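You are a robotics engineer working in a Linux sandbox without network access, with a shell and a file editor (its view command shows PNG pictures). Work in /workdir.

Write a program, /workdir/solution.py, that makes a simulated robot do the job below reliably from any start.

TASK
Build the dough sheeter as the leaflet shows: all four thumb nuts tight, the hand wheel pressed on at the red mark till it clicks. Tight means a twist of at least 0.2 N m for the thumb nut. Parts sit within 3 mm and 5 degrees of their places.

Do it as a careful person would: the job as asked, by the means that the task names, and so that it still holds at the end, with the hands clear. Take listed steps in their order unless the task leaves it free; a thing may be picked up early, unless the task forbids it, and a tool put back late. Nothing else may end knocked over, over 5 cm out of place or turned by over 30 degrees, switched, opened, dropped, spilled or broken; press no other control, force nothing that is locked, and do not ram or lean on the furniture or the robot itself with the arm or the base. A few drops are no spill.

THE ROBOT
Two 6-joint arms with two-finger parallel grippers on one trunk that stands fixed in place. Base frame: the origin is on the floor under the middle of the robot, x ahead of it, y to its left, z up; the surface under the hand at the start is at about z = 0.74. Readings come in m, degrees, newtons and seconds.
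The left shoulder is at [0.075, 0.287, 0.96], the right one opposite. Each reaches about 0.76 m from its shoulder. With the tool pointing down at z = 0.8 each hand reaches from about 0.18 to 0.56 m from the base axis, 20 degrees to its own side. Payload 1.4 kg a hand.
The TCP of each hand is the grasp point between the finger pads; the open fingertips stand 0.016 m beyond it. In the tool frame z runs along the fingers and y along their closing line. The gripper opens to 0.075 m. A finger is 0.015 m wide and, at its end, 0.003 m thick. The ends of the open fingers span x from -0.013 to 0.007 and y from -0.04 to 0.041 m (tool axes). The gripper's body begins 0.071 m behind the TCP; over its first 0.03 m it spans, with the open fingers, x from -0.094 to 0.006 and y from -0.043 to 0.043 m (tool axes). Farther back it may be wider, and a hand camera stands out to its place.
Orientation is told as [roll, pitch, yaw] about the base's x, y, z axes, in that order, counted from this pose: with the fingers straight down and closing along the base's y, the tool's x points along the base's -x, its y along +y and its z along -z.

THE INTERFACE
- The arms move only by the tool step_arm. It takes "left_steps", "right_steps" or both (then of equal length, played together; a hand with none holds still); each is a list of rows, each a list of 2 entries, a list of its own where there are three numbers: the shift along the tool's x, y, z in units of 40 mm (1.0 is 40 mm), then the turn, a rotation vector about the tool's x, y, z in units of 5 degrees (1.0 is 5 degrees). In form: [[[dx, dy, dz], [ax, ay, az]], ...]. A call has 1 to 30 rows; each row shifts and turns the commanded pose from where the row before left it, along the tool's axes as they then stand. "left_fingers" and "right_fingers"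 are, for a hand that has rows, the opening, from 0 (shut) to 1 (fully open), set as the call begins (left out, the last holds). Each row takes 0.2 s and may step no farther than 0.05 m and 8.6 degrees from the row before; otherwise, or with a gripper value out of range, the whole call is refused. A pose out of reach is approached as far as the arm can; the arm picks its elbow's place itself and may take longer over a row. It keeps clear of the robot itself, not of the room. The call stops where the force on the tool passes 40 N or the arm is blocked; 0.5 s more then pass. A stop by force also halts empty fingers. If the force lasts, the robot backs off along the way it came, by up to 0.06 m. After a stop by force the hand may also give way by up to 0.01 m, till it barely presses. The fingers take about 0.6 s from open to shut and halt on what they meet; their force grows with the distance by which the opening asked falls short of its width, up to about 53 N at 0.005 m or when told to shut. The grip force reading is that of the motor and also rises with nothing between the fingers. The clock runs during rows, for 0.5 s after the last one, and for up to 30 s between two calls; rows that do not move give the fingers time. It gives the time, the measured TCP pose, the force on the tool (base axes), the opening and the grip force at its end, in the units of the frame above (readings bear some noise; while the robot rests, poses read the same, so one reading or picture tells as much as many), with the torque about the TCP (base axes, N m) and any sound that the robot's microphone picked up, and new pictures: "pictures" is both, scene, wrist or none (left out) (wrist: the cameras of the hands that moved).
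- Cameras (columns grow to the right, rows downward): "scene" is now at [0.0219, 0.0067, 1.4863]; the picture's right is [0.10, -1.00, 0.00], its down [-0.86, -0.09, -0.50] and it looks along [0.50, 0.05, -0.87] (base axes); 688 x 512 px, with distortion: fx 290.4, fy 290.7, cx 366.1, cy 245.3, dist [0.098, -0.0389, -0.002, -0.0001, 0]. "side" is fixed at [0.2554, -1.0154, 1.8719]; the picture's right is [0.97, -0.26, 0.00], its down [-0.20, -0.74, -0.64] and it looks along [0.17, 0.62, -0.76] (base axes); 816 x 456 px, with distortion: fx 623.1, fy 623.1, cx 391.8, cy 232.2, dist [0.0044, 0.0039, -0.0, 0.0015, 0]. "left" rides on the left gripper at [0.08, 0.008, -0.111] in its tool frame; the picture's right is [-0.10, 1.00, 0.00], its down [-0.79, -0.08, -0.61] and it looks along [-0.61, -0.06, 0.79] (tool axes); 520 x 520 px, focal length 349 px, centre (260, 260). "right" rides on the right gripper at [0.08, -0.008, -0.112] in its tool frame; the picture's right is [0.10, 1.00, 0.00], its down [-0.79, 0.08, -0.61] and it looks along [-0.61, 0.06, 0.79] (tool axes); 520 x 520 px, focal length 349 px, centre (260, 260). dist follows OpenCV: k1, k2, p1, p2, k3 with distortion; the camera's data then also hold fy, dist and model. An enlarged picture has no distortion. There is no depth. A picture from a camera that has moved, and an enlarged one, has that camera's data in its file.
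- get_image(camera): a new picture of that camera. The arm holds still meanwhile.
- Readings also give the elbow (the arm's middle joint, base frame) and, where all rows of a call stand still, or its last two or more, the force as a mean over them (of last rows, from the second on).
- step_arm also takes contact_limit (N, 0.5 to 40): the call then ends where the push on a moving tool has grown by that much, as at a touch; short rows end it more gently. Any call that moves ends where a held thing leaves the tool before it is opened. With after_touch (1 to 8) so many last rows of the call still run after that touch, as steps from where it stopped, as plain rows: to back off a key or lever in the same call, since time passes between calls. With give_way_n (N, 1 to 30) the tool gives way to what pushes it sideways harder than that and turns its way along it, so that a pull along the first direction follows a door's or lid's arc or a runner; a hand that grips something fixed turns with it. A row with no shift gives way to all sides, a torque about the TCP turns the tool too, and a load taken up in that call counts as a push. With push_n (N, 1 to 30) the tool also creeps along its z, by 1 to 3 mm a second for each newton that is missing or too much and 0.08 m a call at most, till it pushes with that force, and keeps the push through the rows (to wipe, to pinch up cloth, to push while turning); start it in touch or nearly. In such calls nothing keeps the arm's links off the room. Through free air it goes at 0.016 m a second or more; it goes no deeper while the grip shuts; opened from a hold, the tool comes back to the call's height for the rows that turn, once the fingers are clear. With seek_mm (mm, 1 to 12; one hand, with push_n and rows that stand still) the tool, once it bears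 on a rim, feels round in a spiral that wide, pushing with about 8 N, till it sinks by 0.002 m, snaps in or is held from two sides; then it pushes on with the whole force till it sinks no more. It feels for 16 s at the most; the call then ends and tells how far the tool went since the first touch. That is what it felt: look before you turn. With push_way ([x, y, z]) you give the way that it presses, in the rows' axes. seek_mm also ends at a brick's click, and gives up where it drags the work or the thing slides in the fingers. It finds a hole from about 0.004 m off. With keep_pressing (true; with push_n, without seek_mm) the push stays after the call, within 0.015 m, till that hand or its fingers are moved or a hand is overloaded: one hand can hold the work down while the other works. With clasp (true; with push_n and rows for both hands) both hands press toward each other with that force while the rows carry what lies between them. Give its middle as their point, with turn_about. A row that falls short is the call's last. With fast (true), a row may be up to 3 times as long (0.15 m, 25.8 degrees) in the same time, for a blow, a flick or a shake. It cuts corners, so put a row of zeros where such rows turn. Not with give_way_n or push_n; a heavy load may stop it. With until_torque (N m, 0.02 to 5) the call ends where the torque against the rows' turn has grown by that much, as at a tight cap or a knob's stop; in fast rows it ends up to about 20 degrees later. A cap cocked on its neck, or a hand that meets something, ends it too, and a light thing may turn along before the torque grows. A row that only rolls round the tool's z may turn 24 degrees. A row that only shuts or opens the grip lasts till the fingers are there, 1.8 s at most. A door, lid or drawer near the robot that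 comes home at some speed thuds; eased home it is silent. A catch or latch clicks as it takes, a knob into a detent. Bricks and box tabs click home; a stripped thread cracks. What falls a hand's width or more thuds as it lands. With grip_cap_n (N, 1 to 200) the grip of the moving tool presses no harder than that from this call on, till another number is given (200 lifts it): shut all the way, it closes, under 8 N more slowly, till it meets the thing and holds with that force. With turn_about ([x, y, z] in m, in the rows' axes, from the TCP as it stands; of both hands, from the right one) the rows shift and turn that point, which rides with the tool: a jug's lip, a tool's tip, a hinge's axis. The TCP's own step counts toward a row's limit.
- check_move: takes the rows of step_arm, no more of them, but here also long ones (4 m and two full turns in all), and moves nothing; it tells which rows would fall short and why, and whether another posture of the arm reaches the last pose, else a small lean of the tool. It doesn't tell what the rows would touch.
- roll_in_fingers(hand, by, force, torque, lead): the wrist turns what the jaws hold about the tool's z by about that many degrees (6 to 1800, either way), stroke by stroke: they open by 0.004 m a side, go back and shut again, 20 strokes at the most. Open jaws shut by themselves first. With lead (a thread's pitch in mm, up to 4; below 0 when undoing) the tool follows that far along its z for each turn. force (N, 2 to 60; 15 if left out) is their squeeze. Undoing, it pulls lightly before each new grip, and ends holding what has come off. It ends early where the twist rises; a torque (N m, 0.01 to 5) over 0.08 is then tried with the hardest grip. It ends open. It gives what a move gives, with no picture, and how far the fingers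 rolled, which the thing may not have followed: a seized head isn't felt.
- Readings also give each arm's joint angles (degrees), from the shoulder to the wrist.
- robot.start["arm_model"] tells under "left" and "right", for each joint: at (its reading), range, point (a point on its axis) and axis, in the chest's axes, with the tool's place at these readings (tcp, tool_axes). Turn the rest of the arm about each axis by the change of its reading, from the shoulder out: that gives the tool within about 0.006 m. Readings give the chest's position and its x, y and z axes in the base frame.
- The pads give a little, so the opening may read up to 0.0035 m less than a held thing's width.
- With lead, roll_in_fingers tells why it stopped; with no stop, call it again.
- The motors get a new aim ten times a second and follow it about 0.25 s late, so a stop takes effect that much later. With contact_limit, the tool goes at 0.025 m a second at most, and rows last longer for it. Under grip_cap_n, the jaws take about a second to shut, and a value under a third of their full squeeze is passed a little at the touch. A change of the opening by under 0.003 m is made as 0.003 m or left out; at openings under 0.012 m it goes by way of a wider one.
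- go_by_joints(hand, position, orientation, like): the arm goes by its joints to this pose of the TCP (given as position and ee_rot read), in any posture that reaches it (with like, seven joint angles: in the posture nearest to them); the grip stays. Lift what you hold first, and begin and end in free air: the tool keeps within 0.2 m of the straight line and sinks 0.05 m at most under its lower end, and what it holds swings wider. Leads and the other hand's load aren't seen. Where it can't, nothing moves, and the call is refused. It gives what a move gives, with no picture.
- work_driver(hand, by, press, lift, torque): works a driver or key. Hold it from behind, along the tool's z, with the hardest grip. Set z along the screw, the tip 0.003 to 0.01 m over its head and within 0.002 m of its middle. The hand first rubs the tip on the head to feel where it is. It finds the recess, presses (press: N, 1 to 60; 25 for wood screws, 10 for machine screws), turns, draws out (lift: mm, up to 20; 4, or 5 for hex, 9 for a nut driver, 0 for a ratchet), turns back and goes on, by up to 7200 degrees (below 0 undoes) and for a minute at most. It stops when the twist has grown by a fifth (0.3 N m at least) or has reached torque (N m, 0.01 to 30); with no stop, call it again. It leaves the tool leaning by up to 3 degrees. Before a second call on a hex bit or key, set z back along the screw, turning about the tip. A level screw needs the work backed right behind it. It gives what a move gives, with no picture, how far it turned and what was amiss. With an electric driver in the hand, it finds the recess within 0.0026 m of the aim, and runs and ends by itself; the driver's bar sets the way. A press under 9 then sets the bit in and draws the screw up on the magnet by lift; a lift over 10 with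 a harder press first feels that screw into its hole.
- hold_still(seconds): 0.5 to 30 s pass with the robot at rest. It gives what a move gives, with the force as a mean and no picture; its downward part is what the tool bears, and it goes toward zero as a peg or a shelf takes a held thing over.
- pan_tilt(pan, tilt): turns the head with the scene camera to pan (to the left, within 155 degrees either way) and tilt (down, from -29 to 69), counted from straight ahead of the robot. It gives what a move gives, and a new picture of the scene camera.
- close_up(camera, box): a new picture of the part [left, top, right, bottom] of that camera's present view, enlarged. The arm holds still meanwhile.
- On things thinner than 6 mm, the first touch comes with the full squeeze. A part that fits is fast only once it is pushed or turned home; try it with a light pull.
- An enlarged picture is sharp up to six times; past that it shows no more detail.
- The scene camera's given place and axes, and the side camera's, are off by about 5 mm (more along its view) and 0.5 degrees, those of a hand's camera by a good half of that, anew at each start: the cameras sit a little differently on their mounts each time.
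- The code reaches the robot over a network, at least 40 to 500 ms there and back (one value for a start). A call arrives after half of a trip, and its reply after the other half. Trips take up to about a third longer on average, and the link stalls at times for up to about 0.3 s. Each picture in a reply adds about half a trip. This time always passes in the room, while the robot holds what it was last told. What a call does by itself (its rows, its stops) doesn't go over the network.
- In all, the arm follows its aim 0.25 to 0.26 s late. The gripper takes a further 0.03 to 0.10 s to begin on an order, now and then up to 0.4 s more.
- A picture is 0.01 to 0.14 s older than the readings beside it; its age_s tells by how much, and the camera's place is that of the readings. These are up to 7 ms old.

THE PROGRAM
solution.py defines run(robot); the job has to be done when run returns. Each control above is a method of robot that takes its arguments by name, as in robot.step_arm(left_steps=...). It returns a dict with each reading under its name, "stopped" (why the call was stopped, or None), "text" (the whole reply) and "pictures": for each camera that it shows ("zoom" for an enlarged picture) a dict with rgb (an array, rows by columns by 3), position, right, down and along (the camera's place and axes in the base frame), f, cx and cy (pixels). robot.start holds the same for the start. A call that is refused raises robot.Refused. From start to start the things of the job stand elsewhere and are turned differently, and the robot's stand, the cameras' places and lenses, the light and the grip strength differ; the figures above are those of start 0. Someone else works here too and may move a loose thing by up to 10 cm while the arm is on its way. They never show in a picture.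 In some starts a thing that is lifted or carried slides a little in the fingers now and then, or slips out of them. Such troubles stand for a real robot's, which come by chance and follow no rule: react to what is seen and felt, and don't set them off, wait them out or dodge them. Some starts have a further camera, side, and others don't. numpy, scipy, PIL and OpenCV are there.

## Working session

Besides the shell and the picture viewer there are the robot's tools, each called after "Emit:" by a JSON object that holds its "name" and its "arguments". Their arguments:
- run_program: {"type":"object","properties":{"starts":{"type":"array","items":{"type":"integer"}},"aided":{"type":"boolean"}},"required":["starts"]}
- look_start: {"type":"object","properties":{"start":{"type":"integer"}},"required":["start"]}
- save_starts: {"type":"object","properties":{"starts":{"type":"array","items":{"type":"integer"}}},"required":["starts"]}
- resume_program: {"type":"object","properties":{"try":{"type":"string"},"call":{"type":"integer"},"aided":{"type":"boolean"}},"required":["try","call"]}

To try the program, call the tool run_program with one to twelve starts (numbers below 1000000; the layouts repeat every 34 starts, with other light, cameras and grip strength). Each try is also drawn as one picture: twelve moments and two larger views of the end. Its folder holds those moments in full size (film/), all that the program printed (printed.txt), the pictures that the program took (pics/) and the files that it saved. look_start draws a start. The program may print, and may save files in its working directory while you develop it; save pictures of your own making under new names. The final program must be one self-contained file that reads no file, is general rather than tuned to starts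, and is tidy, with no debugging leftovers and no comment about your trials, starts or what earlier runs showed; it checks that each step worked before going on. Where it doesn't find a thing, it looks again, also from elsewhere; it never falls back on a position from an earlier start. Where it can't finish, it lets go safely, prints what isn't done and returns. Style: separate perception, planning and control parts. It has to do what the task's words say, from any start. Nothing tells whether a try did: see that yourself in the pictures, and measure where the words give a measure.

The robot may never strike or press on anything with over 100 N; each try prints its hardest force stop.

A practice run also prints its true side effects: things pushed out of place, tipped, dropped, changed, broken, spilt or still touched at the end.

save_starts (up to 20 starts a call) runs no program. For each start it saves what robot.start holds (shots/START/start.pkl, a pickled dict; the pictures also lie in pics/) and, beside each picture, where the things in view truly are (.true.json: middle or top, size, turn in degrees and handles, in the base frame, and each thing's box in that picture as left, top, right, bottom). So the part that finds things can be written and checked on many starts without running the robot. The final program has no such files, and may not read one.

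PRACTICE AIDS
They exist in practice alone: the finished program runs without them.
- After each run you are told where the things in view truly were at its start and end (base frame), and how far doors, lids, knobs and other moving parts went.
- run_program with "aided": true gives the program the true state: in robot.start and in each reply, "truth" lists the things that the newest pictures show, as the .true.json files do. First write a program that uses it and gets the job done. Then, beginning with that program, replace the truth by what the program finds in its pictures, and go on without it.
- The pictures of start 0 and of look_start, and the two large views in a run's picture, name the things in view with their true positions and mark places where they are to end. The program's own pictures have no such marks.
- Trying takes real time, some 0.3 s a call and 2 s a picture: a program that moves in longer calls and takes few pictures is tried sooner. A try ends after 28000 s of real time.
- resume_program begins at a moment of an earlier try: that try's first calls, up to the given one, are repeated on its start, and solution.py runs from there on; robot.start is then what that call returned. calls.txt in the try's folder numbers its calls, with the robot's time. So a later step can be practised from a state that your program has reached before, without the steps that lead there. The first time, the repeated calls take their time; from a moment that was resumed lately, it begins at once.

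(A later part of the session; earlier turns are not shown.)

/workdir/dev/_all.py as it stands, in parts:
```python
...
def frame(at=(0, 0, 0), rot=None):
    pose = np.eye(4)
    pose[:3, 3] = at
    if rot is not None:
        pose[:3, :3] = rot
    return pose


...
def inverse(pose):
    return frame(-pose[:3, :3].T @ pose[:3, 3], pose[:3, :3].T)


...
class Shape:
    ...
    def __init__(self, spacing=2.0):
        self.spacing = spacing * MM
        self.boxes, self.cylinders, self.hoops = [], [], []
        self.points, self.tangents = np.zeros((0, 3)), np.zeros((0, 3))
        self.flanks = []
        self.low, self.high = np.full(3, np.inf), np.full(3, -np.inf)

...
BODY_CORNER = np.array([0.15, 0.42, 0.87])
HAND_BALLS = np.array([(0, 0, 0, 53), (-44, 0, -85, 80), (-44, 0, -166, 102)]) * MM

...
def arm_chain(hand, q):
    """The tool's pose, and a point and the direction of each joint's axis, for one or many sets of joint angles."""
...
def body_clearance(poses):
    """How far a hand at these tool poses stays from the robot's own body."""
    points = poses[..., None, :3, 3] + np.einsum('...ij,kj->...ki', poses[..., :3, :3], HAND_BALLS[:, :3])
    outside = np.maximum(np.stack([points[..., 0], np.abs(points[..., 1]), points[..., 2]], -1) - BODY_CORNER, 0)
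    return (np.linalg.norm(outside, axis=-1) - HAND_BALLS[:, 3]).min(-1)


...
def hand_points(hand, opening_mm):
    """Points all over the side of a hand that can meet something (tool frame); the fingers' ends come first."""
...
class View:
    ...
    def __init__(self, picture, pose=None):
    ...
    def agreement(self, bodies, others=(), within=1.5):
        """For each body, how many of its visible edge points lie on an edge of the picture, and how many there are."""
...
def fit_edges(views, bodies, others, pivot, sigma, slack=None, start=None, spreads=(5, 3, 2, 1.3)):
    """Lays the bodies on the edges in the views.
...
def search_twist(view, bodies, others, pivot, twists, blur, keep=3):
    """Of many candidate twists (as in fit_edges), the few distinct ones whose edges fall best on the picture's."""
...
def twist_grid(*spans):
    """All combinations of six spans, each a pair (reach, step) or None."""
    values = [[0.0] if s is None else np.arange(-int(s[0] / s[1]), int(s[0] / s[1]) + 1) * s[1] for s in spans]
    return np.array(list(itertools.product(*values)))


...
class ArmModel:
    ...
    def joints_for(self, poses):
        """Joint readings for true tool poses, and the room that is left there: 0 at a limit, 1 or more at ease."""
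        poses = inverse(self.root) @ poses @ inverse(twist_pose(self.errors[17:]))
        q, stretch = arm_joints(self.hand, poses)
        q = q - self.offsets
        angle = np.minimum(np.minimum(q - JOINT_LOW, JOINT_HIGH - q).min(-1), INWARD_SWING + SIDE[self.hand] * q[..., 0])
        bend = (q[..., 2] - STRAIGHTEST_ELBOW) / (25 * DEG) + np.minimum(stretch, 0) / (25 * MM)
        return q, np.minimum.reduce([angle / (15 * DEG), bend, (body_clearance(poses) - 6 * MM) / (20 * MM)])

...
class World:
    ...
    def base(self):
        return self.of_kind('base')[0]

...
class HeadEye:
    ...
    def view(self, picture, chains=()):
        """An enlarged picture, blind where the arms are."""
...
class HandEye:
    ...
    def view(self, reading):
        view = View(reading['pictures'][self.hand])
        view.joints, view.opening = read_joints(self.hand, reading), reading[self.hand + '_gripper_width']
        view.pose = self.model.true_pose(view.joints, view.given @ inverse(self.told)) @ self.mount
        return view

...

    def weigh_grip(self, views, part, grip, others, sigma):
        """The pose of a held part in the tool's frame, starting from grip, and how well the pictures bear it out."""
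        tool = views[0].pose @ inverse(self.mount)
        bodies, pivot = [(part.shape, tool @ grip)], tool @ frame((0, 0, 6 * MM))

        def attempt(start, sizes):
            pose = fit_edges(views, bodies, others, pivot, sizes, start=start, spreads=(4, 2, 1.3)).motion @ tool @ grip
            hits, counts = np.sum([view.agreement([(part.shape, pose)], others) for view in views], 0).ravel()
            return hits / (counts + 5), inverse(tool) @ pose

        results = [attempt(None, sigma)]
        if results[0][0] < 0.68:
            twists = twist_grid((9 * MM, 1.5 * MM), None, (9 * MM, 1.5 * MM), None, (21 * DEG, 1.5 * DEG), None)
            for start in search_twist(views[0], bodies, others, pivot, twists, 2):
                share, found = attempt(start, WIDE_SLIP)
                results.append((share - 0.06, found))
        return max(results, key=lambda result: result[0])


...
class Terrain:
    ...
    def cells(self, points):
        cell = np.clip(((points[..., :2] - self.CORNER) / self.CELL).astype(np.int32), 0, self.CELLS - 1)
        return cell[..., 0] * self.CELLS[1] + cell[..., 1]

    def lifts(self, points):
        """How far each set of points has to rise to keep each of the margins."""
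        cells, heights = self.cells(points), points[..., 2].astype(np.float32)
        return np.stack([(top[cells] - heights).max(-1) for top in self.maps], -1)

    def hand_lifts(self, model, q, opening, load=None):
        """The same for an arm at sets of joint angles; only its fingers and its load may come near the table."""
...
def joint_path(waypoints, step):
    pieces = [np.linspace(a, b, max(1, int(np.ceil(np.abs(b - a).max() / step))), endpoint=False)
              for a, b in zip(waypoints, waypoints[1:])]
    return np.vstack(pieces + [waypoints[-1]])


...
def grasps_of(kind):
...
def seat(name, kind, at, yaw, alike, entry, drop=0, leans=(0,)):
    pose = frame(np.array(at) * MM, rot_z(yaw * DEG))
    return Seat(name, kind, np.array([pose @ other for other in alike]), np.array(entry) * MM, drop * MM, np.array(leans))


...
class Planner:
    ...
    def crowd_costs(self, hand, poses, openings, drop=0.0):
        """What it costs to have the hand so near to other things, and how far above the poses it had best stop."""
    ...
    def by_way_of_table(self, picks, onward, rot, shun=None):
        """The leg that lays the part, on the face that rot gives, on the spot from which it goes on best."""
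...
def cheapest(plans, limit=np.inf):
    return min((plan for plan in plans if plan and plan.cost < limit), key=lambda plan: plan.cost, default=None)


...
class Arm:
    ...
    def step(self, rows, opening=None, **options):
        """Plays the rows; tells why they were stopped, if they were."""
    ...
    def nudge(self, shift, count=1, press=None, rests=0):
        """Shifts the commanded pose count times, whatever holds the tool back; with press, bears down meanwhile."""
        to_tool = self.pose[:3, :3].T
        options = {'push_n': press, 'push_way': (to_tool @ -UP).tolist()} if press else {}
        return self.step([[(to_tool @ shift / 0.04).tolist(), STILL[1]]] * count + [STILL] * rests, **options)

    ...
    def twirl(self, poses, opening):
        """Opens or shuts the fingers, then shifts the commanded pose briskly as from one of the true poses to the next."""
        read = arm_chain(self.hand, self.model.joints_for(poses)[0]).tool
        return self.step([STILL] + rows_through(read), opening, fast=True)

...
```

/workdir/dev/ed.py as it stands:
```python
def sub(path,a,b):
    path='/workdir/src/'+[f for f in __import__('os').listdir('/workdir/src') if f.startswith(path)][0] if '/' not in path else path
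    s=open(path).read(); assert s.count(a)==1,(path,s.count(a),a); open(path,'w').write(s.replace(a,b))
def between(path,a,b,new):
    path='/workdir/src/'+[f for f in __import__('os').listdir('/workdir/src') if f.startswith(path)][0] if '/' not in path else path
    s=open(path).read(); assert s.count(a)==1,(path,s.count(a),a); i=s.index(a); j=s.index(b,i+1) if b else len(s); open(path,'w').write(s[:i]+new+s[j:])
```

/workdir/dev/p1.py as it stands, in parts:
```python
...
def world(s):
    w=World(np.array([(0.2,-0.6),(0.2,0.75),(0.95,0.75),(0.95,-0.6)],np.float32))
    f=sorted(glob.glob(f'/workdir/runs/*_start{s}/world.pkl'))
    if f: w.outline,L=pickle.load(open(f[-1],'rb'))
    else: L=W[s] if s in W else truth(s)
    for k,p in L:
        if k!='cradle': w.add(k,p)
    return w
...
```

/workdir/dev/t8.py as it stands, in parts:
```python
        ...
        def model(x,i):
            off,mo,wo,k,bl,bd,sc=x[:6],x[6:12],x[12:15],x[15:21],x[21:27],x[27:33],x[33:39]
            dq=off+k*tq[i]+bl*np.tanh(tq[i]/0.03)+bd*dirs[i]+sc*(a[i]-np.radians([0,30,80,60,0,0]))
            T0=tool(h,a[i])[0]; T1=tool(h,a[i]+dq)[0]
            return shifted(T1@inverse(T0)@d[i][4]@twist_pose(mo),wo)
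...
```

```bash
cd /workdir; cat src/e_survey.py src/ee_hunt.py
```

```text
# ======================================================================================
# Perception: finding the parts on the table with the head camera
# ======================================================================================

# Colours as logarithms relative to the table's: brightness, red over green, blue over green; then their spreads.
COLOURS = {'table': ((0, 0, 0), (0.3, 0.05, 0.07)), 'white': ((0.3, -0.1, 0.22), (0.22, 0.07, 0.09)),
           'black': ((-1.1, -0.12, 0.25), (0.35, 0.1, 0.14)), 'wood': ((-0.15, 0.13, -0.17), (0.3, 0.06, 0.09)),
           'steel': ((-0.15, -0.11, 0.23), (0.3, 0.06, 0.08)), 'brass': ((-0.4, 0.16, -0.9), (0.5, 0.13, 0.3)),
           'red': ((-1.05, 0.8, 0.13), (0.5, 0.25, 0.2)), 'slate': ((-0.5, -0.18, 0.29), (0.25, 0.07, 0.09))}

Look = collections.namedtuple('Look', 'colour length width top turn rest probes')
KNOB = (44, 0, 36, 'red')
LOOKS = {
    'base': Look('slate', 180, 260, 10, 360, 0, [(-65, -109, 10, 'red'), (0, 0, 10, 'slate'), (-65, 109, 10, 'slate')]),
    'guard': Look('red', 240, 84, 4, 180, 0, [(-80, 0, 4, 'red'), (0, 0, 27, 'black'), (80, 0, 4, 'red')]),
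    'drive': Look('steel', 180, 40, 30, 360, 26, [(125, 0, 10, 'red'), (-60, 0, 19, 'steel')]),
    'plain': Look('steel', 180, 40, 30, 180, 26, [(0, 0, 19, 'steel')]),
    'board': Look('wood', 170, 58, 8, 180, 0, [(-30, 0, 8, 'wood'), (30, 0, 8, 'wood')]),
    'wheel': Look('black', 100, 100, 10, 360, 0, [(0, 0, 25, 'black'), KNOB, KNOB]),
    'block': Look('pale', 80, 26, 30, 180, 0, [(-15, 0, 36, 'white'), (15, 0, 36, 'white')]),
    'clamp': Look('black', 80, 24, 16, 180, 0, [(-12, 0, 16, 'black'), (12, 0, 16, 'black')]),
    'spacer': Look('brass', 80, 24, 8, 180, 0, [(-12, 0, 8, 'brass'), (12, 0, 8, 'brass')]),
    'nut': Look('brass', 27, 27, 10, 0, 0, [(0, 8.5, 14, 'brass'), (0, -8.5, 14, 'brass')]),
}
KIT = {'base': 1, 'guard': 1, 'drive': 1, 'plain': 1, 'board': 2, 'wheel': 1, 'block': 4, 'clamp': 2, 'spacer': 2, 'nut': 4}
FOUND_SHARE = 0.5


class Survey:
    """The table as seen from above, put together from pictures that were taken from one place."""

    CELL = 2 * MM
    CORNER = np.array([0.1, -0.8])
    CELLS = (450, 880)

    def __init__(self, views, outline=None):
        self.views = views
        self.eye = views[0].pose[:3, 3]
        grid = np.moveaxis(np.indices(self.CELLS), 0, -1) * self.CELL + self.CORNER
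        grid = np.dstack([grid, np.full(self.CELLS, TABLE_Z)])
        top, depth = np.zeros(grid.shape, np.float32), np.zeros(self.CELLS)
        for view in views:
            pixels = view.project(grid)
            inside = np.minimum(pixels, view.size - 1 - pixels).min(2) * view.shows(pixels)
            better = inside > depth
            top[better], depth[better] = view.sample(view.smooth, pixels)[better], inside[better]
        self.colours = self.classify(top, depth > 0)
        self.colours['pale'] = np.maximum.reduce([self.colours['white'], 0.8 * self.colours['steel'], 0.6 * self.colours['slate']])
        self.outline = self.table_outline() if outline is None else outline
        self.open = cv2.fillConvexPoly(np.zeros(self.CELLS, np.float32), self.cells_of(self.outline), 1)

    @staticmethod
    def classify(top, seen):
        """How well each cell fits each of the colours."""
        logs = np.log(top + 4)
        tone = np.dstack([logs[..., 1], logs[..., 0] - logs[..., 1], logs[..., 2] - logs[..., 1]])
        warmth = tone[..., 1] - tone[..., 2]
        middle = np.median(tone[seen & (warmth > np.percentile(warmth[seen], 55))], 0)
        bare = (seen & (np.abs(tone - middle) < (0.7, 0.05, 0.08)).all(2)).astype(np.float32)
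        weight = cv2.GaussianBlur(bare, (0, 0), 25)[..., None]
        tone -= (cv2.GaussianBlur(tone * bare[..., None], (0, 0), 25) + 1e-3 * middle) / (weight + 1e-3)
        return {name: (np.exp(-0.125 * (((tone - mean) / spread) ** 2).sum(2) ** 2) * seen).astype(np.float32)
                for name, (mean, spread) in COLOURS.items()}

    def cell_of(self, points):
        """The cell in which the camera sees these points."""
        k = (self.eye[2] - TABLE_Z) / (self.eye[2] - points[..., 2:])
        cell = (self.eye[:2] + k * (points[..., :2] - self.eye[:2]) - self.CORNER) / self.CELL
        return tuple(np.moveaxis(np.clip(np.rint(cell), 0, np.array(self.CELLS) - 1).astype(int), -1, 0))

    def place_of(self, cell, height):
        k = 1 - height / (self.eye[2] - TABLE_Z)
        return self.eye[:2] + k * (np.array(cell) * self.CELL + self.CORNER - self.eye[:2])

    def cells_of(self, outline):
        return np.ascontiguousarray(np.rint((outline - self.CORNER) / self.CELL).astype(np.int32)[:, ::-1])

    def strike_out(self, shape, pose):
        """Leaves the cells that a known body covers out of further searches."""
        low, high = shape.low, np.minimum(shape.high, (1, 1, 12 * MM))
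        rows, columns = self.cell_of(carry(pose, list(itertools.product(*zip(low, high)))))
        cv2.fillConvexPoly(self.open, cv2.convexHull(np.column_stack([columns, rows]).astype(np.int32)), 0)

    def stain(self, colour, bodies):
        """The cells on the table that show a colour which none of the bodies accounts for."""
        stain = self.colours[colour] * cv2.fillConvexPoly(np.zeros(self.CELLS, np.float32), self.cells_of(self.outline), 1)
        for shape, pose in bodies:
            cover = np.zeros(self.CELLS, np.uint8)
            cover[self.cell_of(carry(pose, shape.skin))] = 1
            cover = cv2.dilate(cover, np.ones((25 if shape is SHAPES['leaflet'] else 3,) * 2)) > 0
            stain[cover] = np.maximum(stain[cover] - 1.5 * self.colours[colour][cover].mean(), 0)
        return stain

    def table_outline(self):
        bare = cv2.morphologyEx((self.colours['table'] > 0.4).astype(np.uint8), cv2.MORPH_OPEN, np.ones((5, 5)))
        outline = max(cv2.findContours(bare, cv2.RETR_EXTERNAL, cv2.CHAIN_APPROX_SIMPLE)[0], key=cv2.contourArea)
        return (cv2.convexHull(outline)[:, 0, ::-1] * self.CELL + self.CORNER).astype(np.float32)

    def best_view(self, point):
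        def depth(view):
            pixel = view.project(point)
            return np.minimum(pixel, view.size - pixel).min()
        return max(self.views, key=depth)

    def patches(self, colour, kind, count):
        """The cells and yaws at which a patch of a kind's size stands out best in a map of its colour."""
        length, width = LOOKS[kind].length, LOOKS[kind].width
        reach = int((np.hypot(length, width) / 2 + 12) * MM / self.CELL)
        u, v = (np.indices((2 * reach + 1,) * 2) - reach) * self.CELL / MM
        best, way = np.full(self.CELLS, -1, np.float32), np.zeros(self.CELLS)
        for yaw in np.arange(0, 180 if length != width else 1, 9) * DEG:
            a, b = u * np.cos(yaw) + v * np.sin(yaw), v * np.cos(yaw) - u * np.sin(yaw)
            out = np.hypot(a, b) - length / 2 if length == width else np.maximum(abs(a) - length / 2, abs(b) - width / 2)
            inner, band = (out < 0) & (out > (-12 if kind == 'wheel' else -1e3)), (out > 3) & (out < 12)
            score = cv2.filter2D(colour, -1, (inner / inner.sum() - 0.7 * band / band.sum()).astype(np.float32))
            way[score > best] = yaw
            best = np.maximum(best, score)
        found = []
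        while len(found) < count and best.max() > 0.15:
            cell = np.unravel_index(np.argmax(best), self.CELLS)
            found.append((cell, way[cell]))
            cv2.circle(best, (int(cell[1]), int(cell[0])), int(max(width, 30) * 0.6 * MM / self.CELL), -1, -1)
        return found

    def colour_share(self, kind, pose):
        probes = LOOKS[kind].probes
        rows, columns = self.cell_of(carry(pose, np.array([p[:3] for p in probes]) * MM))
        return np.mean([self.colours[p[3]][max(r - 1, 0):r + 2, max(c - 1, 0):c + 2].max()
                        for p, r, c in zip(probes, rows, columns)])

    def settle(self, kind, guess, others, shift, turn):
        """Fits a part that lies near the guess; gives its pose and the share of its edges that the picture bears out."""
        view, bodies, pivot = self.best_view(guess[:3, 3]), [(SHAPES[kind], guess)], frame(guess[:3, 3])
        size = np.linalg.norm(SHAPES[kind].high[:2])
        twists = twist_grid((shift, 2 * MM), (shift, 2 * MM), None, None, None, (turn, 2.5 * MM / size))
        results = []
        for start in search_twist(view, bodies, others, pivot, twists, 2, keep=2):
            fit = fit_edges([view], bodies, others, pivot, (0.01, 0.01, 0.003, 0.005, 0.005, 0.2 * (turn > 0)),
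                            start=start, spreads=(3, 1.5))
            pose = fit.motion @ guess
            results.append((view.evidence((SHAPES[kind], pose), others), pose))
        share, pose = max(results, key=lambda r: r[0])
        on_ray = self.eye + (pose[:3, 3] - self.eye) * (self.eye[2] - guess[2, 3]) / (self.eye[2] - pose[2, 3])
        return share, shifted(frame(guess[:3, 3], rot_z(yaw_of(pose) - yaw_of(guess)) @ guess[:3, :3]), on_ray - guess[:3, 3])

    def find(self, kind, count, known):
        """Up to count parts of a kind that lie on the table clear of the known bodies, the surest first."""
        look = LOOKS[kind]
        results = []
        for cell, yaw in self.patches(self.colours[look.colour] * self.open, kind, count + 3):
            guesses = [flat(*self.place_of(cell, look.top * MM), yaw + turn * DEG, TABLE_Z + look.rest * MM)
                       for turn in np.arange(0, max(look.turn, 1), 6 if kind == 'wheel' else 180)]
            if kind == 'wheel':
                guesses = [max(guesses, key=lambda pose: self.colour_share(kind, pose))]
            for guess in guesses:
                if not is_taken(guess, known):
                    share, pose = self.settle(kind, guess, known, 12 * MM, 14 * DEG * (look.turn > 0))
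                    results.append((share * (0.3 + 0.7 * self.colour_share(kind, pose)), pose))
        found = []
        for share, pose in sorted(results, key=lambda r: -r[0]):
            if share > FOUND_SHARE and len(found) < count and not is_taken(pose, known + [(SHAPES[kind], p) for p in found]):
                found.append(pose)
                self.strike_out(SHAPES[kind], pose)
        return found

    def find_leaflet(self):
        """The leaflet is the large white stain on the table; the side of it that faces the robot is its foot."""
        stains = cv2.morphologyEx((self.colours['table'] < 0.3).astype(np.uint8) * self.open, cv2.MORPH_CLOSE, np.ones((5, 5)))
        count, labels = cv2.connectedComponents(cv2.morphologyEx(stains, cv2.MORPH_OPEN, np.ones((9, 9))).astype(np.uint8))
        paper = np.bincount(labels.ravel(), (self.colours['white'] * self.open).ravel(), count)[1:]
        if count < 2 or paper.max() * self.CELL ** 2 < 0.015:
            return None
        points = np.argwhere(labels == np.argmax(paper) + 1) * self.CELL + self.CORNER
        results = []
        hull = cv2.approxPolyDP(cv2.convexHull(points.astype(np.float32)), 8 * MM, True)[:, 0]
        for a, b in zip(hull, np.roll(hull, 1, 0)):
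            yaw = wrapped(np.arctan2(*(b - a)[::-1]) - np.pi / 2, np.pi)
            if abs(yaw) < 50 * DEG and np.linalg.norm(b - a) > 0.2 and (a + b)[0] / 2 < points[:, 0].mean():
                along = unit(b - a) * 0.21
                for middle in (a + along, b - along):
                    results.append(self.settle('leaflet', flat(*middle, yaw) @ LEAFLET_LEAN, (), 14 * MM, 2 * DEG))
        share, pose = max(results, key=lambda r: r[0], default=(0, None))
        if share < 0.3:
            return None
        self.strike_out(SHAPES['leaflet'], pose)
        return pose


def is_taken(pose, bodies):
    middle = pose[:3, 3] * (1, 1, 0) + (0, 0, max(pose[2, 3], TABLE_Z + 5 * MM))
    return any(shape.distance(carry(inverse(at), middle[None]))[0] < 6 * MM for shape, at in bodies)


# ======================================================================================
# Perception: finding a part that may lie anywhere and any way up
# ======================================================================================

@functools.lru_cache(None)
def aspects(kind):
    """How a kind looks from directions some 15 degrees apart: a rotation that turns the direction onto -z, and the
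    visible edges so turned, as points about the part's middle and tangents, with their whole length."""
    shape, found, seen = SHAPES[kind], [], np.zeros((1, 3))
    for k in np.arange(1000) + 0.5:
        way = rot_z(k * 2.39996) @ rot_y(np.arccos(1 - k / 500)) @ UP
        if (seen @ way).max() < np.cos(12 * DEG):
            seen = np.vstack([seen, ALIKE[kind][:, :3, :3] @ way])
            eye, rot = shape.middle + 0.5 * way, turn_between(way, -UP)
            points, tangents = shape.edges(eye)
            rows = np.flatnonzero(~shape.hides(eye, points) & (np.abs(tangents @ way) < 0.97))
            length = shape.spacing * np.sqrt(1 - (tangents[rows] @ way) ** 2).sum()
            rows = thinned(rows, 100)
            found.append((rot, (points[rows] - shape.middle) @ rot.T, tangents[rows] @ rot.T, length))
    return found


# A guess at a part's pose: how well the pictures bear it out in all and from each place, and whence it was first seen.
Guess = collections.namedtuple('Guess', 'score shares pose eye')


class Hunt:
    """The search for one part, in pictures from more and more places."""

    def __init__(self, kind, last, known, hints):
        self.kind, self.shape, self.last, self.known = kind, SHAPES[kind], last, known
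        self.surveys, self.guesses = [], [Guess(0, [], pose, None) for pose in hints]

    def middle(self, pose):
        return carry(pose, self.shape.middle)

    def remoteness(self, places):
        """0 near to where the part was last, 1 far from there."""
        return np.clip(np.linalg.norm(places - self.last[:2], axis=-1) / 0.2 - 0.75, 0, 1)

    def sunk(self, points, eye):
        """The shift along the line of sight that brings points from high up to where they bear on something."""
        ray = (points.mean(0) - eye) / (eye[2] - points[:, 2].mean())
        shifts = (points[:, 2].min() - TABLE_Z - np.linspace(0.13, 0, 66))[:, None] * ray
        cloud = (points + shifts[:, None]).reshape(-1, 3)
        inside = np.zeros(len(cloud), bool)
        for shape, pose in self.known:
            local = carry(inverse(pose), cloud)
            near = np.flatnonzero(((local > shape.low) & (local < shape.high)).all(1))
            inside[near] |= shape.distance(local[near]) < -MM
        met = np.r_[inside.reshape(len(shifts), -1).mean(1) > 0.06, True]
        return shifts[max(np.argmax(met) - 1, 0)]

    def fresh_edges(self, view):
        """The view without the edges of the known bodies."""
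        mask = view.blind.astype(np.uint8)
        for column, row in np.rint(view.project(view.visible_edges(self.known, (), 8000)[0])).astype(int).tolist():
            cv2.circle(mask, (column, row), 2, 1, -1)
        fresh = copy.copy(view)
        fresh.blind, fresh.maps = mask > 0, (None, None)
        return fresh

    def poses_near(self, view, point, count=10):
        """The poses about a point, of all orientations, whose edges fall best on the view's."""
        eye = view.pose[:3, 3]
        scale = view.f / np.linalg.norm(point - eye)
        maps = self.fresh_edges(view).edge_maps(2.5 * MM * scale)
        size = np.linalg.norm(self.shape.high - self.shape.low) / 2
        sight = turn_between(view.pose[:3, 2], unit(point - eye)) @ view.pose[:3, :3]
        turns = sight @ turns_about(2, np.linspace(0, 2 * np.pi, max(24, int(2 * np.pi * size / (7 * MM))), endpoint=False))
        shifts = twist_grid(*[(min(0.6 * size, 24 * MM), 3 * MM)] * 2, *[None] * 4)[:, :3] @ sight.T
        steps = np.rint(view.project(point + shifts) - view.project(point)).astype(int)
        margin = np.abs(steps).max() + 1
        maps = np.pad(maps, ((0, 0), (2 * margin,) * 2, (2 * margin,) * 2))
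        results = []
        for rot, points, tangents, length in aspects(self.kind):
            points = point + points @ turns.transpose(0, 2, 1)
            pixels = view.project(points)
            along = view.project(points + 1e-4 * tangents @ turns.transpose(0, 2, 1)) - pixels
            way = np.rint(np.arctan2(along[..., 1], along[..., 0]) / np.pi * 12 + 6).astype(int) % 12
            column, row = np.moveaxis(np.clip(np.rint(pixels), -margin, view.size + margin - 1).astype(int) + 2 * margin, -1, 0)
            cells = np.ravel_multi_index((way, row, column), maps.shape)
            scores = maps.ravel()[cells[:, None] + (steps @ (1, maps.shape[2]))[:, None]].mean(2) * np.sqrt(length)
            for turn in np.argsort(-scores.max(1))[:3]:
                pose = frame(point + shifts[scores[turn].argmax()], turns[turn] @ rot) @ frame(-self.shape.middle)
                results.append((scores[turn].max(), pose))
        return self.distinct([pose for _, pose in sorted(results, key=lambda result: -result[0])], count, 20 * DEG)

    def distinct(self, poses, count, angle):
        """The first few of the poses that differ from each other by more than an angle, or a like distance."""
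        chosen = []
        for pose in poses:
            alike = (pose @ ALIKE[self.kind])[:, :3, :3]
            if len(chosen) < count and all(np.linalg.norm(self.middle(pose) - self.middle(other)) > 0.03 * angle
                                           or (alike * other[:3, :3]).sum((1, 2)).max() < 1 + 2 * np.cos(angle) for other in chosen):
                chosen.append(pose)
        return chosen

    def views_of(self, pose, surveys):
        return [survey.best_view(self.middle(pose)) for survey in surveys]

    def fitted(self, pose, views, others):
        pivot = frame(self.middle(pose))
        return fit_edges(views, [(self.shape, pose)], others, pivot, [0.008] * 3 + [0.25] * 3, spreads=(6, 4, 2.5, 1.5)).motion @ pose

    def weighed(self, pose, eye, surveys):
        bodies = [(self.shape, pose)]
        hits, counts, whole = np.transpose([(*np.ravel(view.agreement(bodies, self.known)), len(view.outline_of(bodies, ())[0]))
                                            for view in self.views_of(pose, surveys)])
        sunken = max(TABLE_Z - 4 * MM - carry(pose, self.shape.sparse_skin)[:, 2].min(), 0)
        doubt = 0.45 + sunken / 0.03 + 0.25 * self.remoteness(self.middle(pose)[:2])
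        return Guess((hits - doubt * counts).sum(), np.where(counts > np.maximum(0.35 * whole, 20), hits / (counts + 5), np.nan), pose, eye)

    def seen_in(self, survey):
        """Guesses from the pictures of one place, at the stains of the part's colour."""
        guesses, stain = [], survey.stain(LOOKS[self.kind].colour, self.known)
        stain *= 1 - 0.5 * self.remoteness(survey.place_of(np.moveaxis(np.indices(stain.shape), 0, -1), 0.02))
        for cell, _ in survey.patches(stain, self.kind, 3):
            point = np.r_[survey.place_of(cell, 0.02), TABLE_Z + 0.02]
            point += self.sunk(point + 10 * MM * BALL, survey.eye)
            view = survey.best_view(point)
            for pose in self.poses_near(view, point):
                for others in ((), self.known):
                    pose = shifted(pose, self.sunk(carry(pose, thinned(self.shape.sparse_skin, 120)), survey.eye))
                    pose = self.fitted(pose, [view], others)
                guesses.append(self.weighed(pose, survey.eye, [survey]))
        return self.best_of(guesses, 8)

    def best_of(self, guesses, count):
        guesses = sorted(guesses, key=lambda guess: -guess.score)
        poses = self.distinct([guess.pose for guess in guesses], count, 8 * DEG)
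        return [guess for guess in guesses if any(guess.pose is pose for pose in poses)]

    def look_through(self, survey):
        """Takes in the pictures from one more place; each guess is slid along its line of sight to suit the others."""
        self.surveys.append(survey)
        results = []
        for guess in self.guesses + self.seen_in(survey):
            starts = [guess.pose]
            if guess.eye is not None:
                middle = self.middle(guess.pose)
                slides = np.outer(np.arange(-60, 61, 3) * MM, np.r_[unit(middle - guess.eye), 0, 0, 0])
                for view in self.views_of(guess.pose, [other for other in self.surveys if other.eye is not guess.eye]):
                    starts += [shifted(guess.pose, twist[:3]) for twist in search_twist(view, [(self.shape, guess.pose)], (), frame(middle), slides, 4, 1)]
            for pose in self.distinct(starts, 3, 8 * DEG):
                results.append(self.weighed(self.fitted(pose, self.views_of(pose, self.surveys), self.known), guess.eye, self.surveys))
        self.guesses = self.best_of(results, 10)

    def lead(self):
        """The best guess that no picture speaks against."""
        return next((guess for guess in self.guesses if guess.score > 0 and np.any(guess.shares > 0.5)
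                     and not np.any(guess.shares < 0.33)), None)

    def found(self):
        lead = self.lead()
        return lead is not None and np.sum(lead.shares > 0.5) > 1
```

```bash
cd /workdir; ls runs | tail -12; grep -h "^TAKE" runs/029*/log.txt runs/027*/log.txt | grep final1 | awk '{k=$3; sub(/\[.*/,"",k); for(i=1;i<=NF;i++) if($i ~ /^drop/) print k,$i}' | sort | uniq -c | awk '{printf "%s:%s(%s) ", $2,$3,$1}'; echo; grep -n "HUNT.*found1" -A1 runs/029*/log.txt | cut -c1-220 | head -40
```

```text
027_start10
027_start14
027_start17
027_start18
027_start5
027_start7
028_start14
029_start1
029_start12
029_start2
029_start5
030_start0
block:drop0(14) block:drop12(2) block:drop21(9) block:drop22(4) block:drop24(2) block:drop25(2) block:drop29(2) board:drop0(5) board:drop1(15) clamp:drop11(1) clamp:drop12(10) clamp:drop13(1) clamp:drop14(2) drive:drop0(7) guard:drop0(7) nut:drop0(34) nut:drop2(1) plain:drop0(10) spacer:drop16(2) spacer:drop17(17) spacer:drop18(3) spacer:drop20(1) wheel:drop0(8) 
runs/029_start1/log.txt:367:  HUNT1 spacer views2 5s found1
runs/029_start1/log.txt-368-     *164 [0.87 0.85] [462 222 820] up [0.11 -0.00 0.99]  EST-TRUE[11.7 -3.1 -0.4] tilt6
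--
runs/029_start1/log.txt:441:  HUNT3 spacer views2 4s found1
runs/029_start1/log.txt-442-     *207 [0.91 0.91] [549 -336 744] up [-0.01 0.02 1.00]  EST-TRUE[13.2 -2.8 -0.2] tilt0
--
runs/029_start1/log.txt:463:  HUNT5 spacer views2 5s found1
runs/029_start1/log.txt-464-     *191 [0.95 0.93] [625 -338 743] up [0.01 -0.03 1.00]  EST-TRUE[14.7 -3.1 -1.2] tilt0
--
runs/029_start1/log.txt:1038:  HUNT7 wheel views2 5s found1
runs/029_start1/log.txt-1039-     *308 [0.76 0.78] [652 -230 762] up [0.00 -0.00 1.00] 
--
runs/029_start2/log.txt:327:  HUNT1 spacer views2 5s found1
runs/029_start2/log.txt-328-     *166 [0.87 0.88] [449 323 803] up [-0.01 -0.13 0.99]  EST-TRUE[-0.5 -2.3 -0.4] tilt7
--
runs/029_start2/log.txt:418:  HUNT3 spacer views2 4s found1
runs/029_start2/log.txt-419-     *165 [0.93 0.94] [734 -37 743] up [-0.00 -0.04 1.00]  EST-TRUE[2.7 -1.0 -1.1] tilt0
--
runs/029_start2/log.txt:456:  HUNT5 spacer views2 4s found1
runs/029_start2/log.txt-457-     *167 [0.94 0.94] [733 -36 743] up [-0.00 -0.03 1.00]  EST-TRUE[1.8 -1.3 -0.9] tilt0
--
runs/029_start5/log.txt:632:  HUNT1 spacer views2 6s found1
runs/029_start5/log.txt-633-     *150 [0.83 0.90] [511 85 806] up [0.09 0.00 1.00]  EST-TRUE[1.2 3.3 0.4] tilt6
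```

```bash
cd /workdir/dev; cat ed.py; cat > /tmp/e1.py <<'EOF'
from ed import *
# ---- robot: the camera also keeps clear of the body
sub('c_', "HAND_BALLS = np.array([(0, 0, 0, 53), (-44, 0, -85, 80), (-44, 0, -166, 102)]) * MM",
    "HAND_BALLS = np.array([(0, 0, 0, 53), (-44, 0, -85, 80), (-44, 0, -166, 102), (80, 0, -111, 41)]) * MM")
sub('f_', "(body_clearance(poses) - 6 * MM) / (20 * MM)])", "body / (20 * MM)])")
sub('f_', "        return q, np.minimum.reduce(", "        body = body_clearance(arm_chain(self.hand, q).tool) - 4 * MM\n        return q, np.minimum.reduce(")
# ---- grip estimate
between('f_', "    def weigh_grip(", "        return max(results, key=lambda result: result[0])\n", '''    def weigh_grip(self, views, part, grip, others, slip, search):
        """How well the pictures bear out a held part, and its pose in the tool's frame, which may be off grip by slip."""
        tool = views[0].pose @ inverse(self.mount)
        bodies, pivot = [(part.shape, tool @ grip)], tool @ frame((0, 0, 6 * MM))

        def attempt(start, sizes):
            doubt = np.diag(np.square(sizes))
            if part.kind == 'nut':  # too small to show its distance; it can only have slid up or down
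                slide = sizes[2] * tool[2, :3] * (1, 0, 1)
                doubt[:3, :3] = doubt[:3, :3] * (0.04, 1, 0.04) + np.outer(slide, slide)
            pose = fit_edges(views, bodies, others, pivot, doubt, start=start, spreads=(4, 2, 1.3)).motion @ tool @ grip
            hits, counts = np.sum([view.agreement([(part.shape, pose)], others) for view in views], 0).ravel()
            return hits / (counts + 5), inverse(tool) @ pose

        results = [attempt(None, slip)]
        if search and results[0][0] < 0.68:
            twists = twist_grid((9 * MM, 1.5 * MM), None, (9 * MM, 1.5 * MM), None, (21 * DEG, 1.5 * DEG), None)
            for start in search_twist(views[0], bodies, others, pivot, twists, 2):
                share, found = attempt(start, WIDE_SLIP)
                results.append((share - 0.06, found))
''')
EOF
grep -n "def between" -A8 ed.py
```

```text
def sub(path,a,b):
    path='/workdir/src/'+[f for f in __import__('os').listdir('/workdir/src') if f.startswith(path)][0] if '/' not in path else path
    s=open(path).read(); assert s.count(a)==1,(path,s.count(a),a); open(path,'w').write(s.replace(a,b))
def between(path,a,b,new):
    path='/workdir/src/'+[f for f in __import__('os').listdir('/workdir/src') if f.startswith(path)][0] if '/' not in path else path
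    s=open(path).read(); assert s.count(a)==1,(path,s.count(a),a); i=s.index(a); j=s.index(b,i+1) if b else len(s); open(path,'w').write(s[:i]+new+s[j:])
4:def between(path,a,b,new):
5-    path='/workdir/src/'+[f for f in __import__('os').listdir('/workdir/src') if f.startswith(path)][0] if '/' not in path else path
6-    s=open(path).read(); assert s.count(a)==1,(path,s.count(a),a); i=s.index(a); j=s.index(b,i+1) if b else len(s); open(path,'w').write(s[:i]+new+s[j:])
```

```bash
cd /workdir/dev; cat >> /tmp/e1.py <<'EOF'
# ---- planning
between('g_', "    def hand_lifts(", "def joint_path(", '''    def hand_lifts(self, model, q, opening, load=None, sag=0.0):
        """The same for an arm at sets of joint angles, with its wrist lower by sag; only fingers and load may near the table."""
        chain, hand = model.chain(q), hand_points(model.hand, int(round(opening / MM)))
        local = hand if load is None else np.vstack([hand, load])
        points = local @ chain.tool[:, :3, :3].transpose(0, 2, 1) + chain.tool[:, None, :3, 3]
        elbow, knuckle, centre = (chain.pivots[:, k] for k in (2, 3, 4))
        links = np.stack([centre, (centre + knuckle) / 2] + [knuckle + k * (elbow - knuckle) for k in np.linspace(0, 0.7, 6)], 1)
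        links = (links[:, :, None] + (LINK_RADIUS - self.MARGINS[-1]) * BALL[BALL[:, 2] < 0] - sag * UP).reshape(len(q), -1, 3)
        under = np.maximum(self.maps[-1][self.cells(links)], TABLE_Z + self.MARGINS[-1])
        heights = points[:, :len(hand), 2] - TABLE_Z
        bulk = np.maximum((under - links[..., 2]).max(1), 2 * MM - heights[:, hand[:, 2] < -0.04].min(1))
        least = np.maximum(bulk[:, None] + self.MARGINS, -heights.min(1)[:, None])
        points[..., 2] -= sag * np.clip(local[:, 2] / WRIST_TO_TCP[2], 0, 1)
        return np.maximum(self.lifts(points), least)


''')
sub('c_', "FULL_OPENING = 0.075\n", "FULL_OPENING, LINK_RADIUS = 0.075, 0.047\n")
sub('g_', "    def crowd_costs(self, hand, poses, openings, drop=0.0):", "    def crowd_costs(self, hand, poses, openings, drop=0.0, sag=0.0):")
sub('g_', "self.terrain.hand_lifts(self.models[hand], q[rows], opening), 0)", "self.terrain.hand_lifts(self.models[hand], q[rows], opening, sag=sag), 0)")
sub('g_', "HOOK_PRESS, TOP_PRESS = 3, 8\n", "HOOK_PRESS, TOP_PRESS, SAG_PER_NEWTON = 3, 8, 4.5 * MM\n")
sub('g_', "planner.crowd_costs(hand, path, np.zeros(len(path)))[0].max()", "planner.crowd_costs(hand, path, np.zeros(len(path)), sag=SAG_PER_NEWTON * presses[k[best]])[0].max()")
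sub('g_', '''    def __init__(self, world, models, part, without=None):''', '''    def __init__(self, world, models, part, without=None, grasps=None):''')
sub('g_', "self.grasps = grasps_of(part.kind) + (", "self.grasps = grasps or grasps_of(part.kind) + (")
sub('g_', "def leaflet_steps():", '''def jammed_seat(base, seat, part):
    """Where a part has stuck on the studs above a seat: that seat with the one pose that the part can slide into."""
    for pose in seat.poses if seat.kind in ON_STUDS else ():
        miss = inverse(base.pose) @ part.pose - pose
        if np.abs(miss[:2, 3]).max() < 6 * MM and np.abs(miss[:3, :3]).max() < 0.25 and -3 * MM < miss[2, 3] < seat.entry[2] - 12 * MM:
            return seat._replace(poses=pose[None], entry=0 * UP, drop=max(miss[2, 3], 0))
    return None


def leaflet_steps():''')
sub('g_', "THREAD_LENGTH, THREAD_PITCH = 8 * MM, 1.25 * MM\n", "THREAD_LENGTH, THREAD_PITCH = 8 * MM, 1.25 * MM\nON_STUDS = ('block', 'spacer', 'clamp', 'guard')\n")
between('g_', "    def next_leg(", "        onward = {hand", '''    def resting_place(self, hand):
        """A pose on a free spot in which a hand can lay the part down by the planner's only grasp, or None."""
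        held = {hand: (np.zeros(1), [self.part.pose])}
        legs = (self.by_way_of_table(held, {hand: np.zeros(1)}, rot) for _, rot in FACES[self.part.kind])
        return next((leg.goal for leg in legs if leg), None)

    def straight_leg(self, hand, pick, mount):
        (take, lying), (put, goals, drops) = pick, mount
        g = np.argmin(take + put)
        return Leg(take[g] + put[g], hand, self.grasps[g], lying[g], goals[g], drops[g], True)

    def easing_leg(self, seat):
        """The leg for a part that is on the studs already; it is let go about where it is taken."""
        legs = []
        for hand in SIDE:
            take, lying = self.picks(hand, self.part.pose)
            goals = np.tile(self.world.base.pose @ seat.poses[0], (len(take), 1, 1))
            legs.append(self.straight_leg(hand, (take, lying), (np.zeros(len(take)), goals, np.full(len(take), seat.drop))))
        return cheapest(legs)

    def next_leg(self, seat, shun=None):
        """The first leg of the best way to the seat, or None where no hand can take the part.

        With shun, the leg only takes the part well away from that point.
        """
        picks = {hand: self.picks(hand, self.part.pose) for hand in SIDE}
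        mounts = {hand: self.mounts(hand, seat) for hand in SIDE}
        legs = [self.straight_leg(hand, picks[hand], mounts[hand]) for hand in SIDE if shun is None]
''')
# ---- arm
between('h_', "    def nudge(", "    def twirl(", '''    def nudge(self, shifts, press=None):
        """Shifts the commanded pose row by row, whatever holds the tool back; with press, bears down meanwhile."""
        axes = self.pose[:3, :3]
        options = {'push_n': press, 'push_way': (-UP @ axes).tolist()} if press else {}
        return self.step([[(shift @ axes / 0.04).tolist(), STILL[1]] for shift in shifts], **options)

''')
EOF
PYTHONPATH=. python3 /tmp/e1.py && echo ok
```

```text
ok
```

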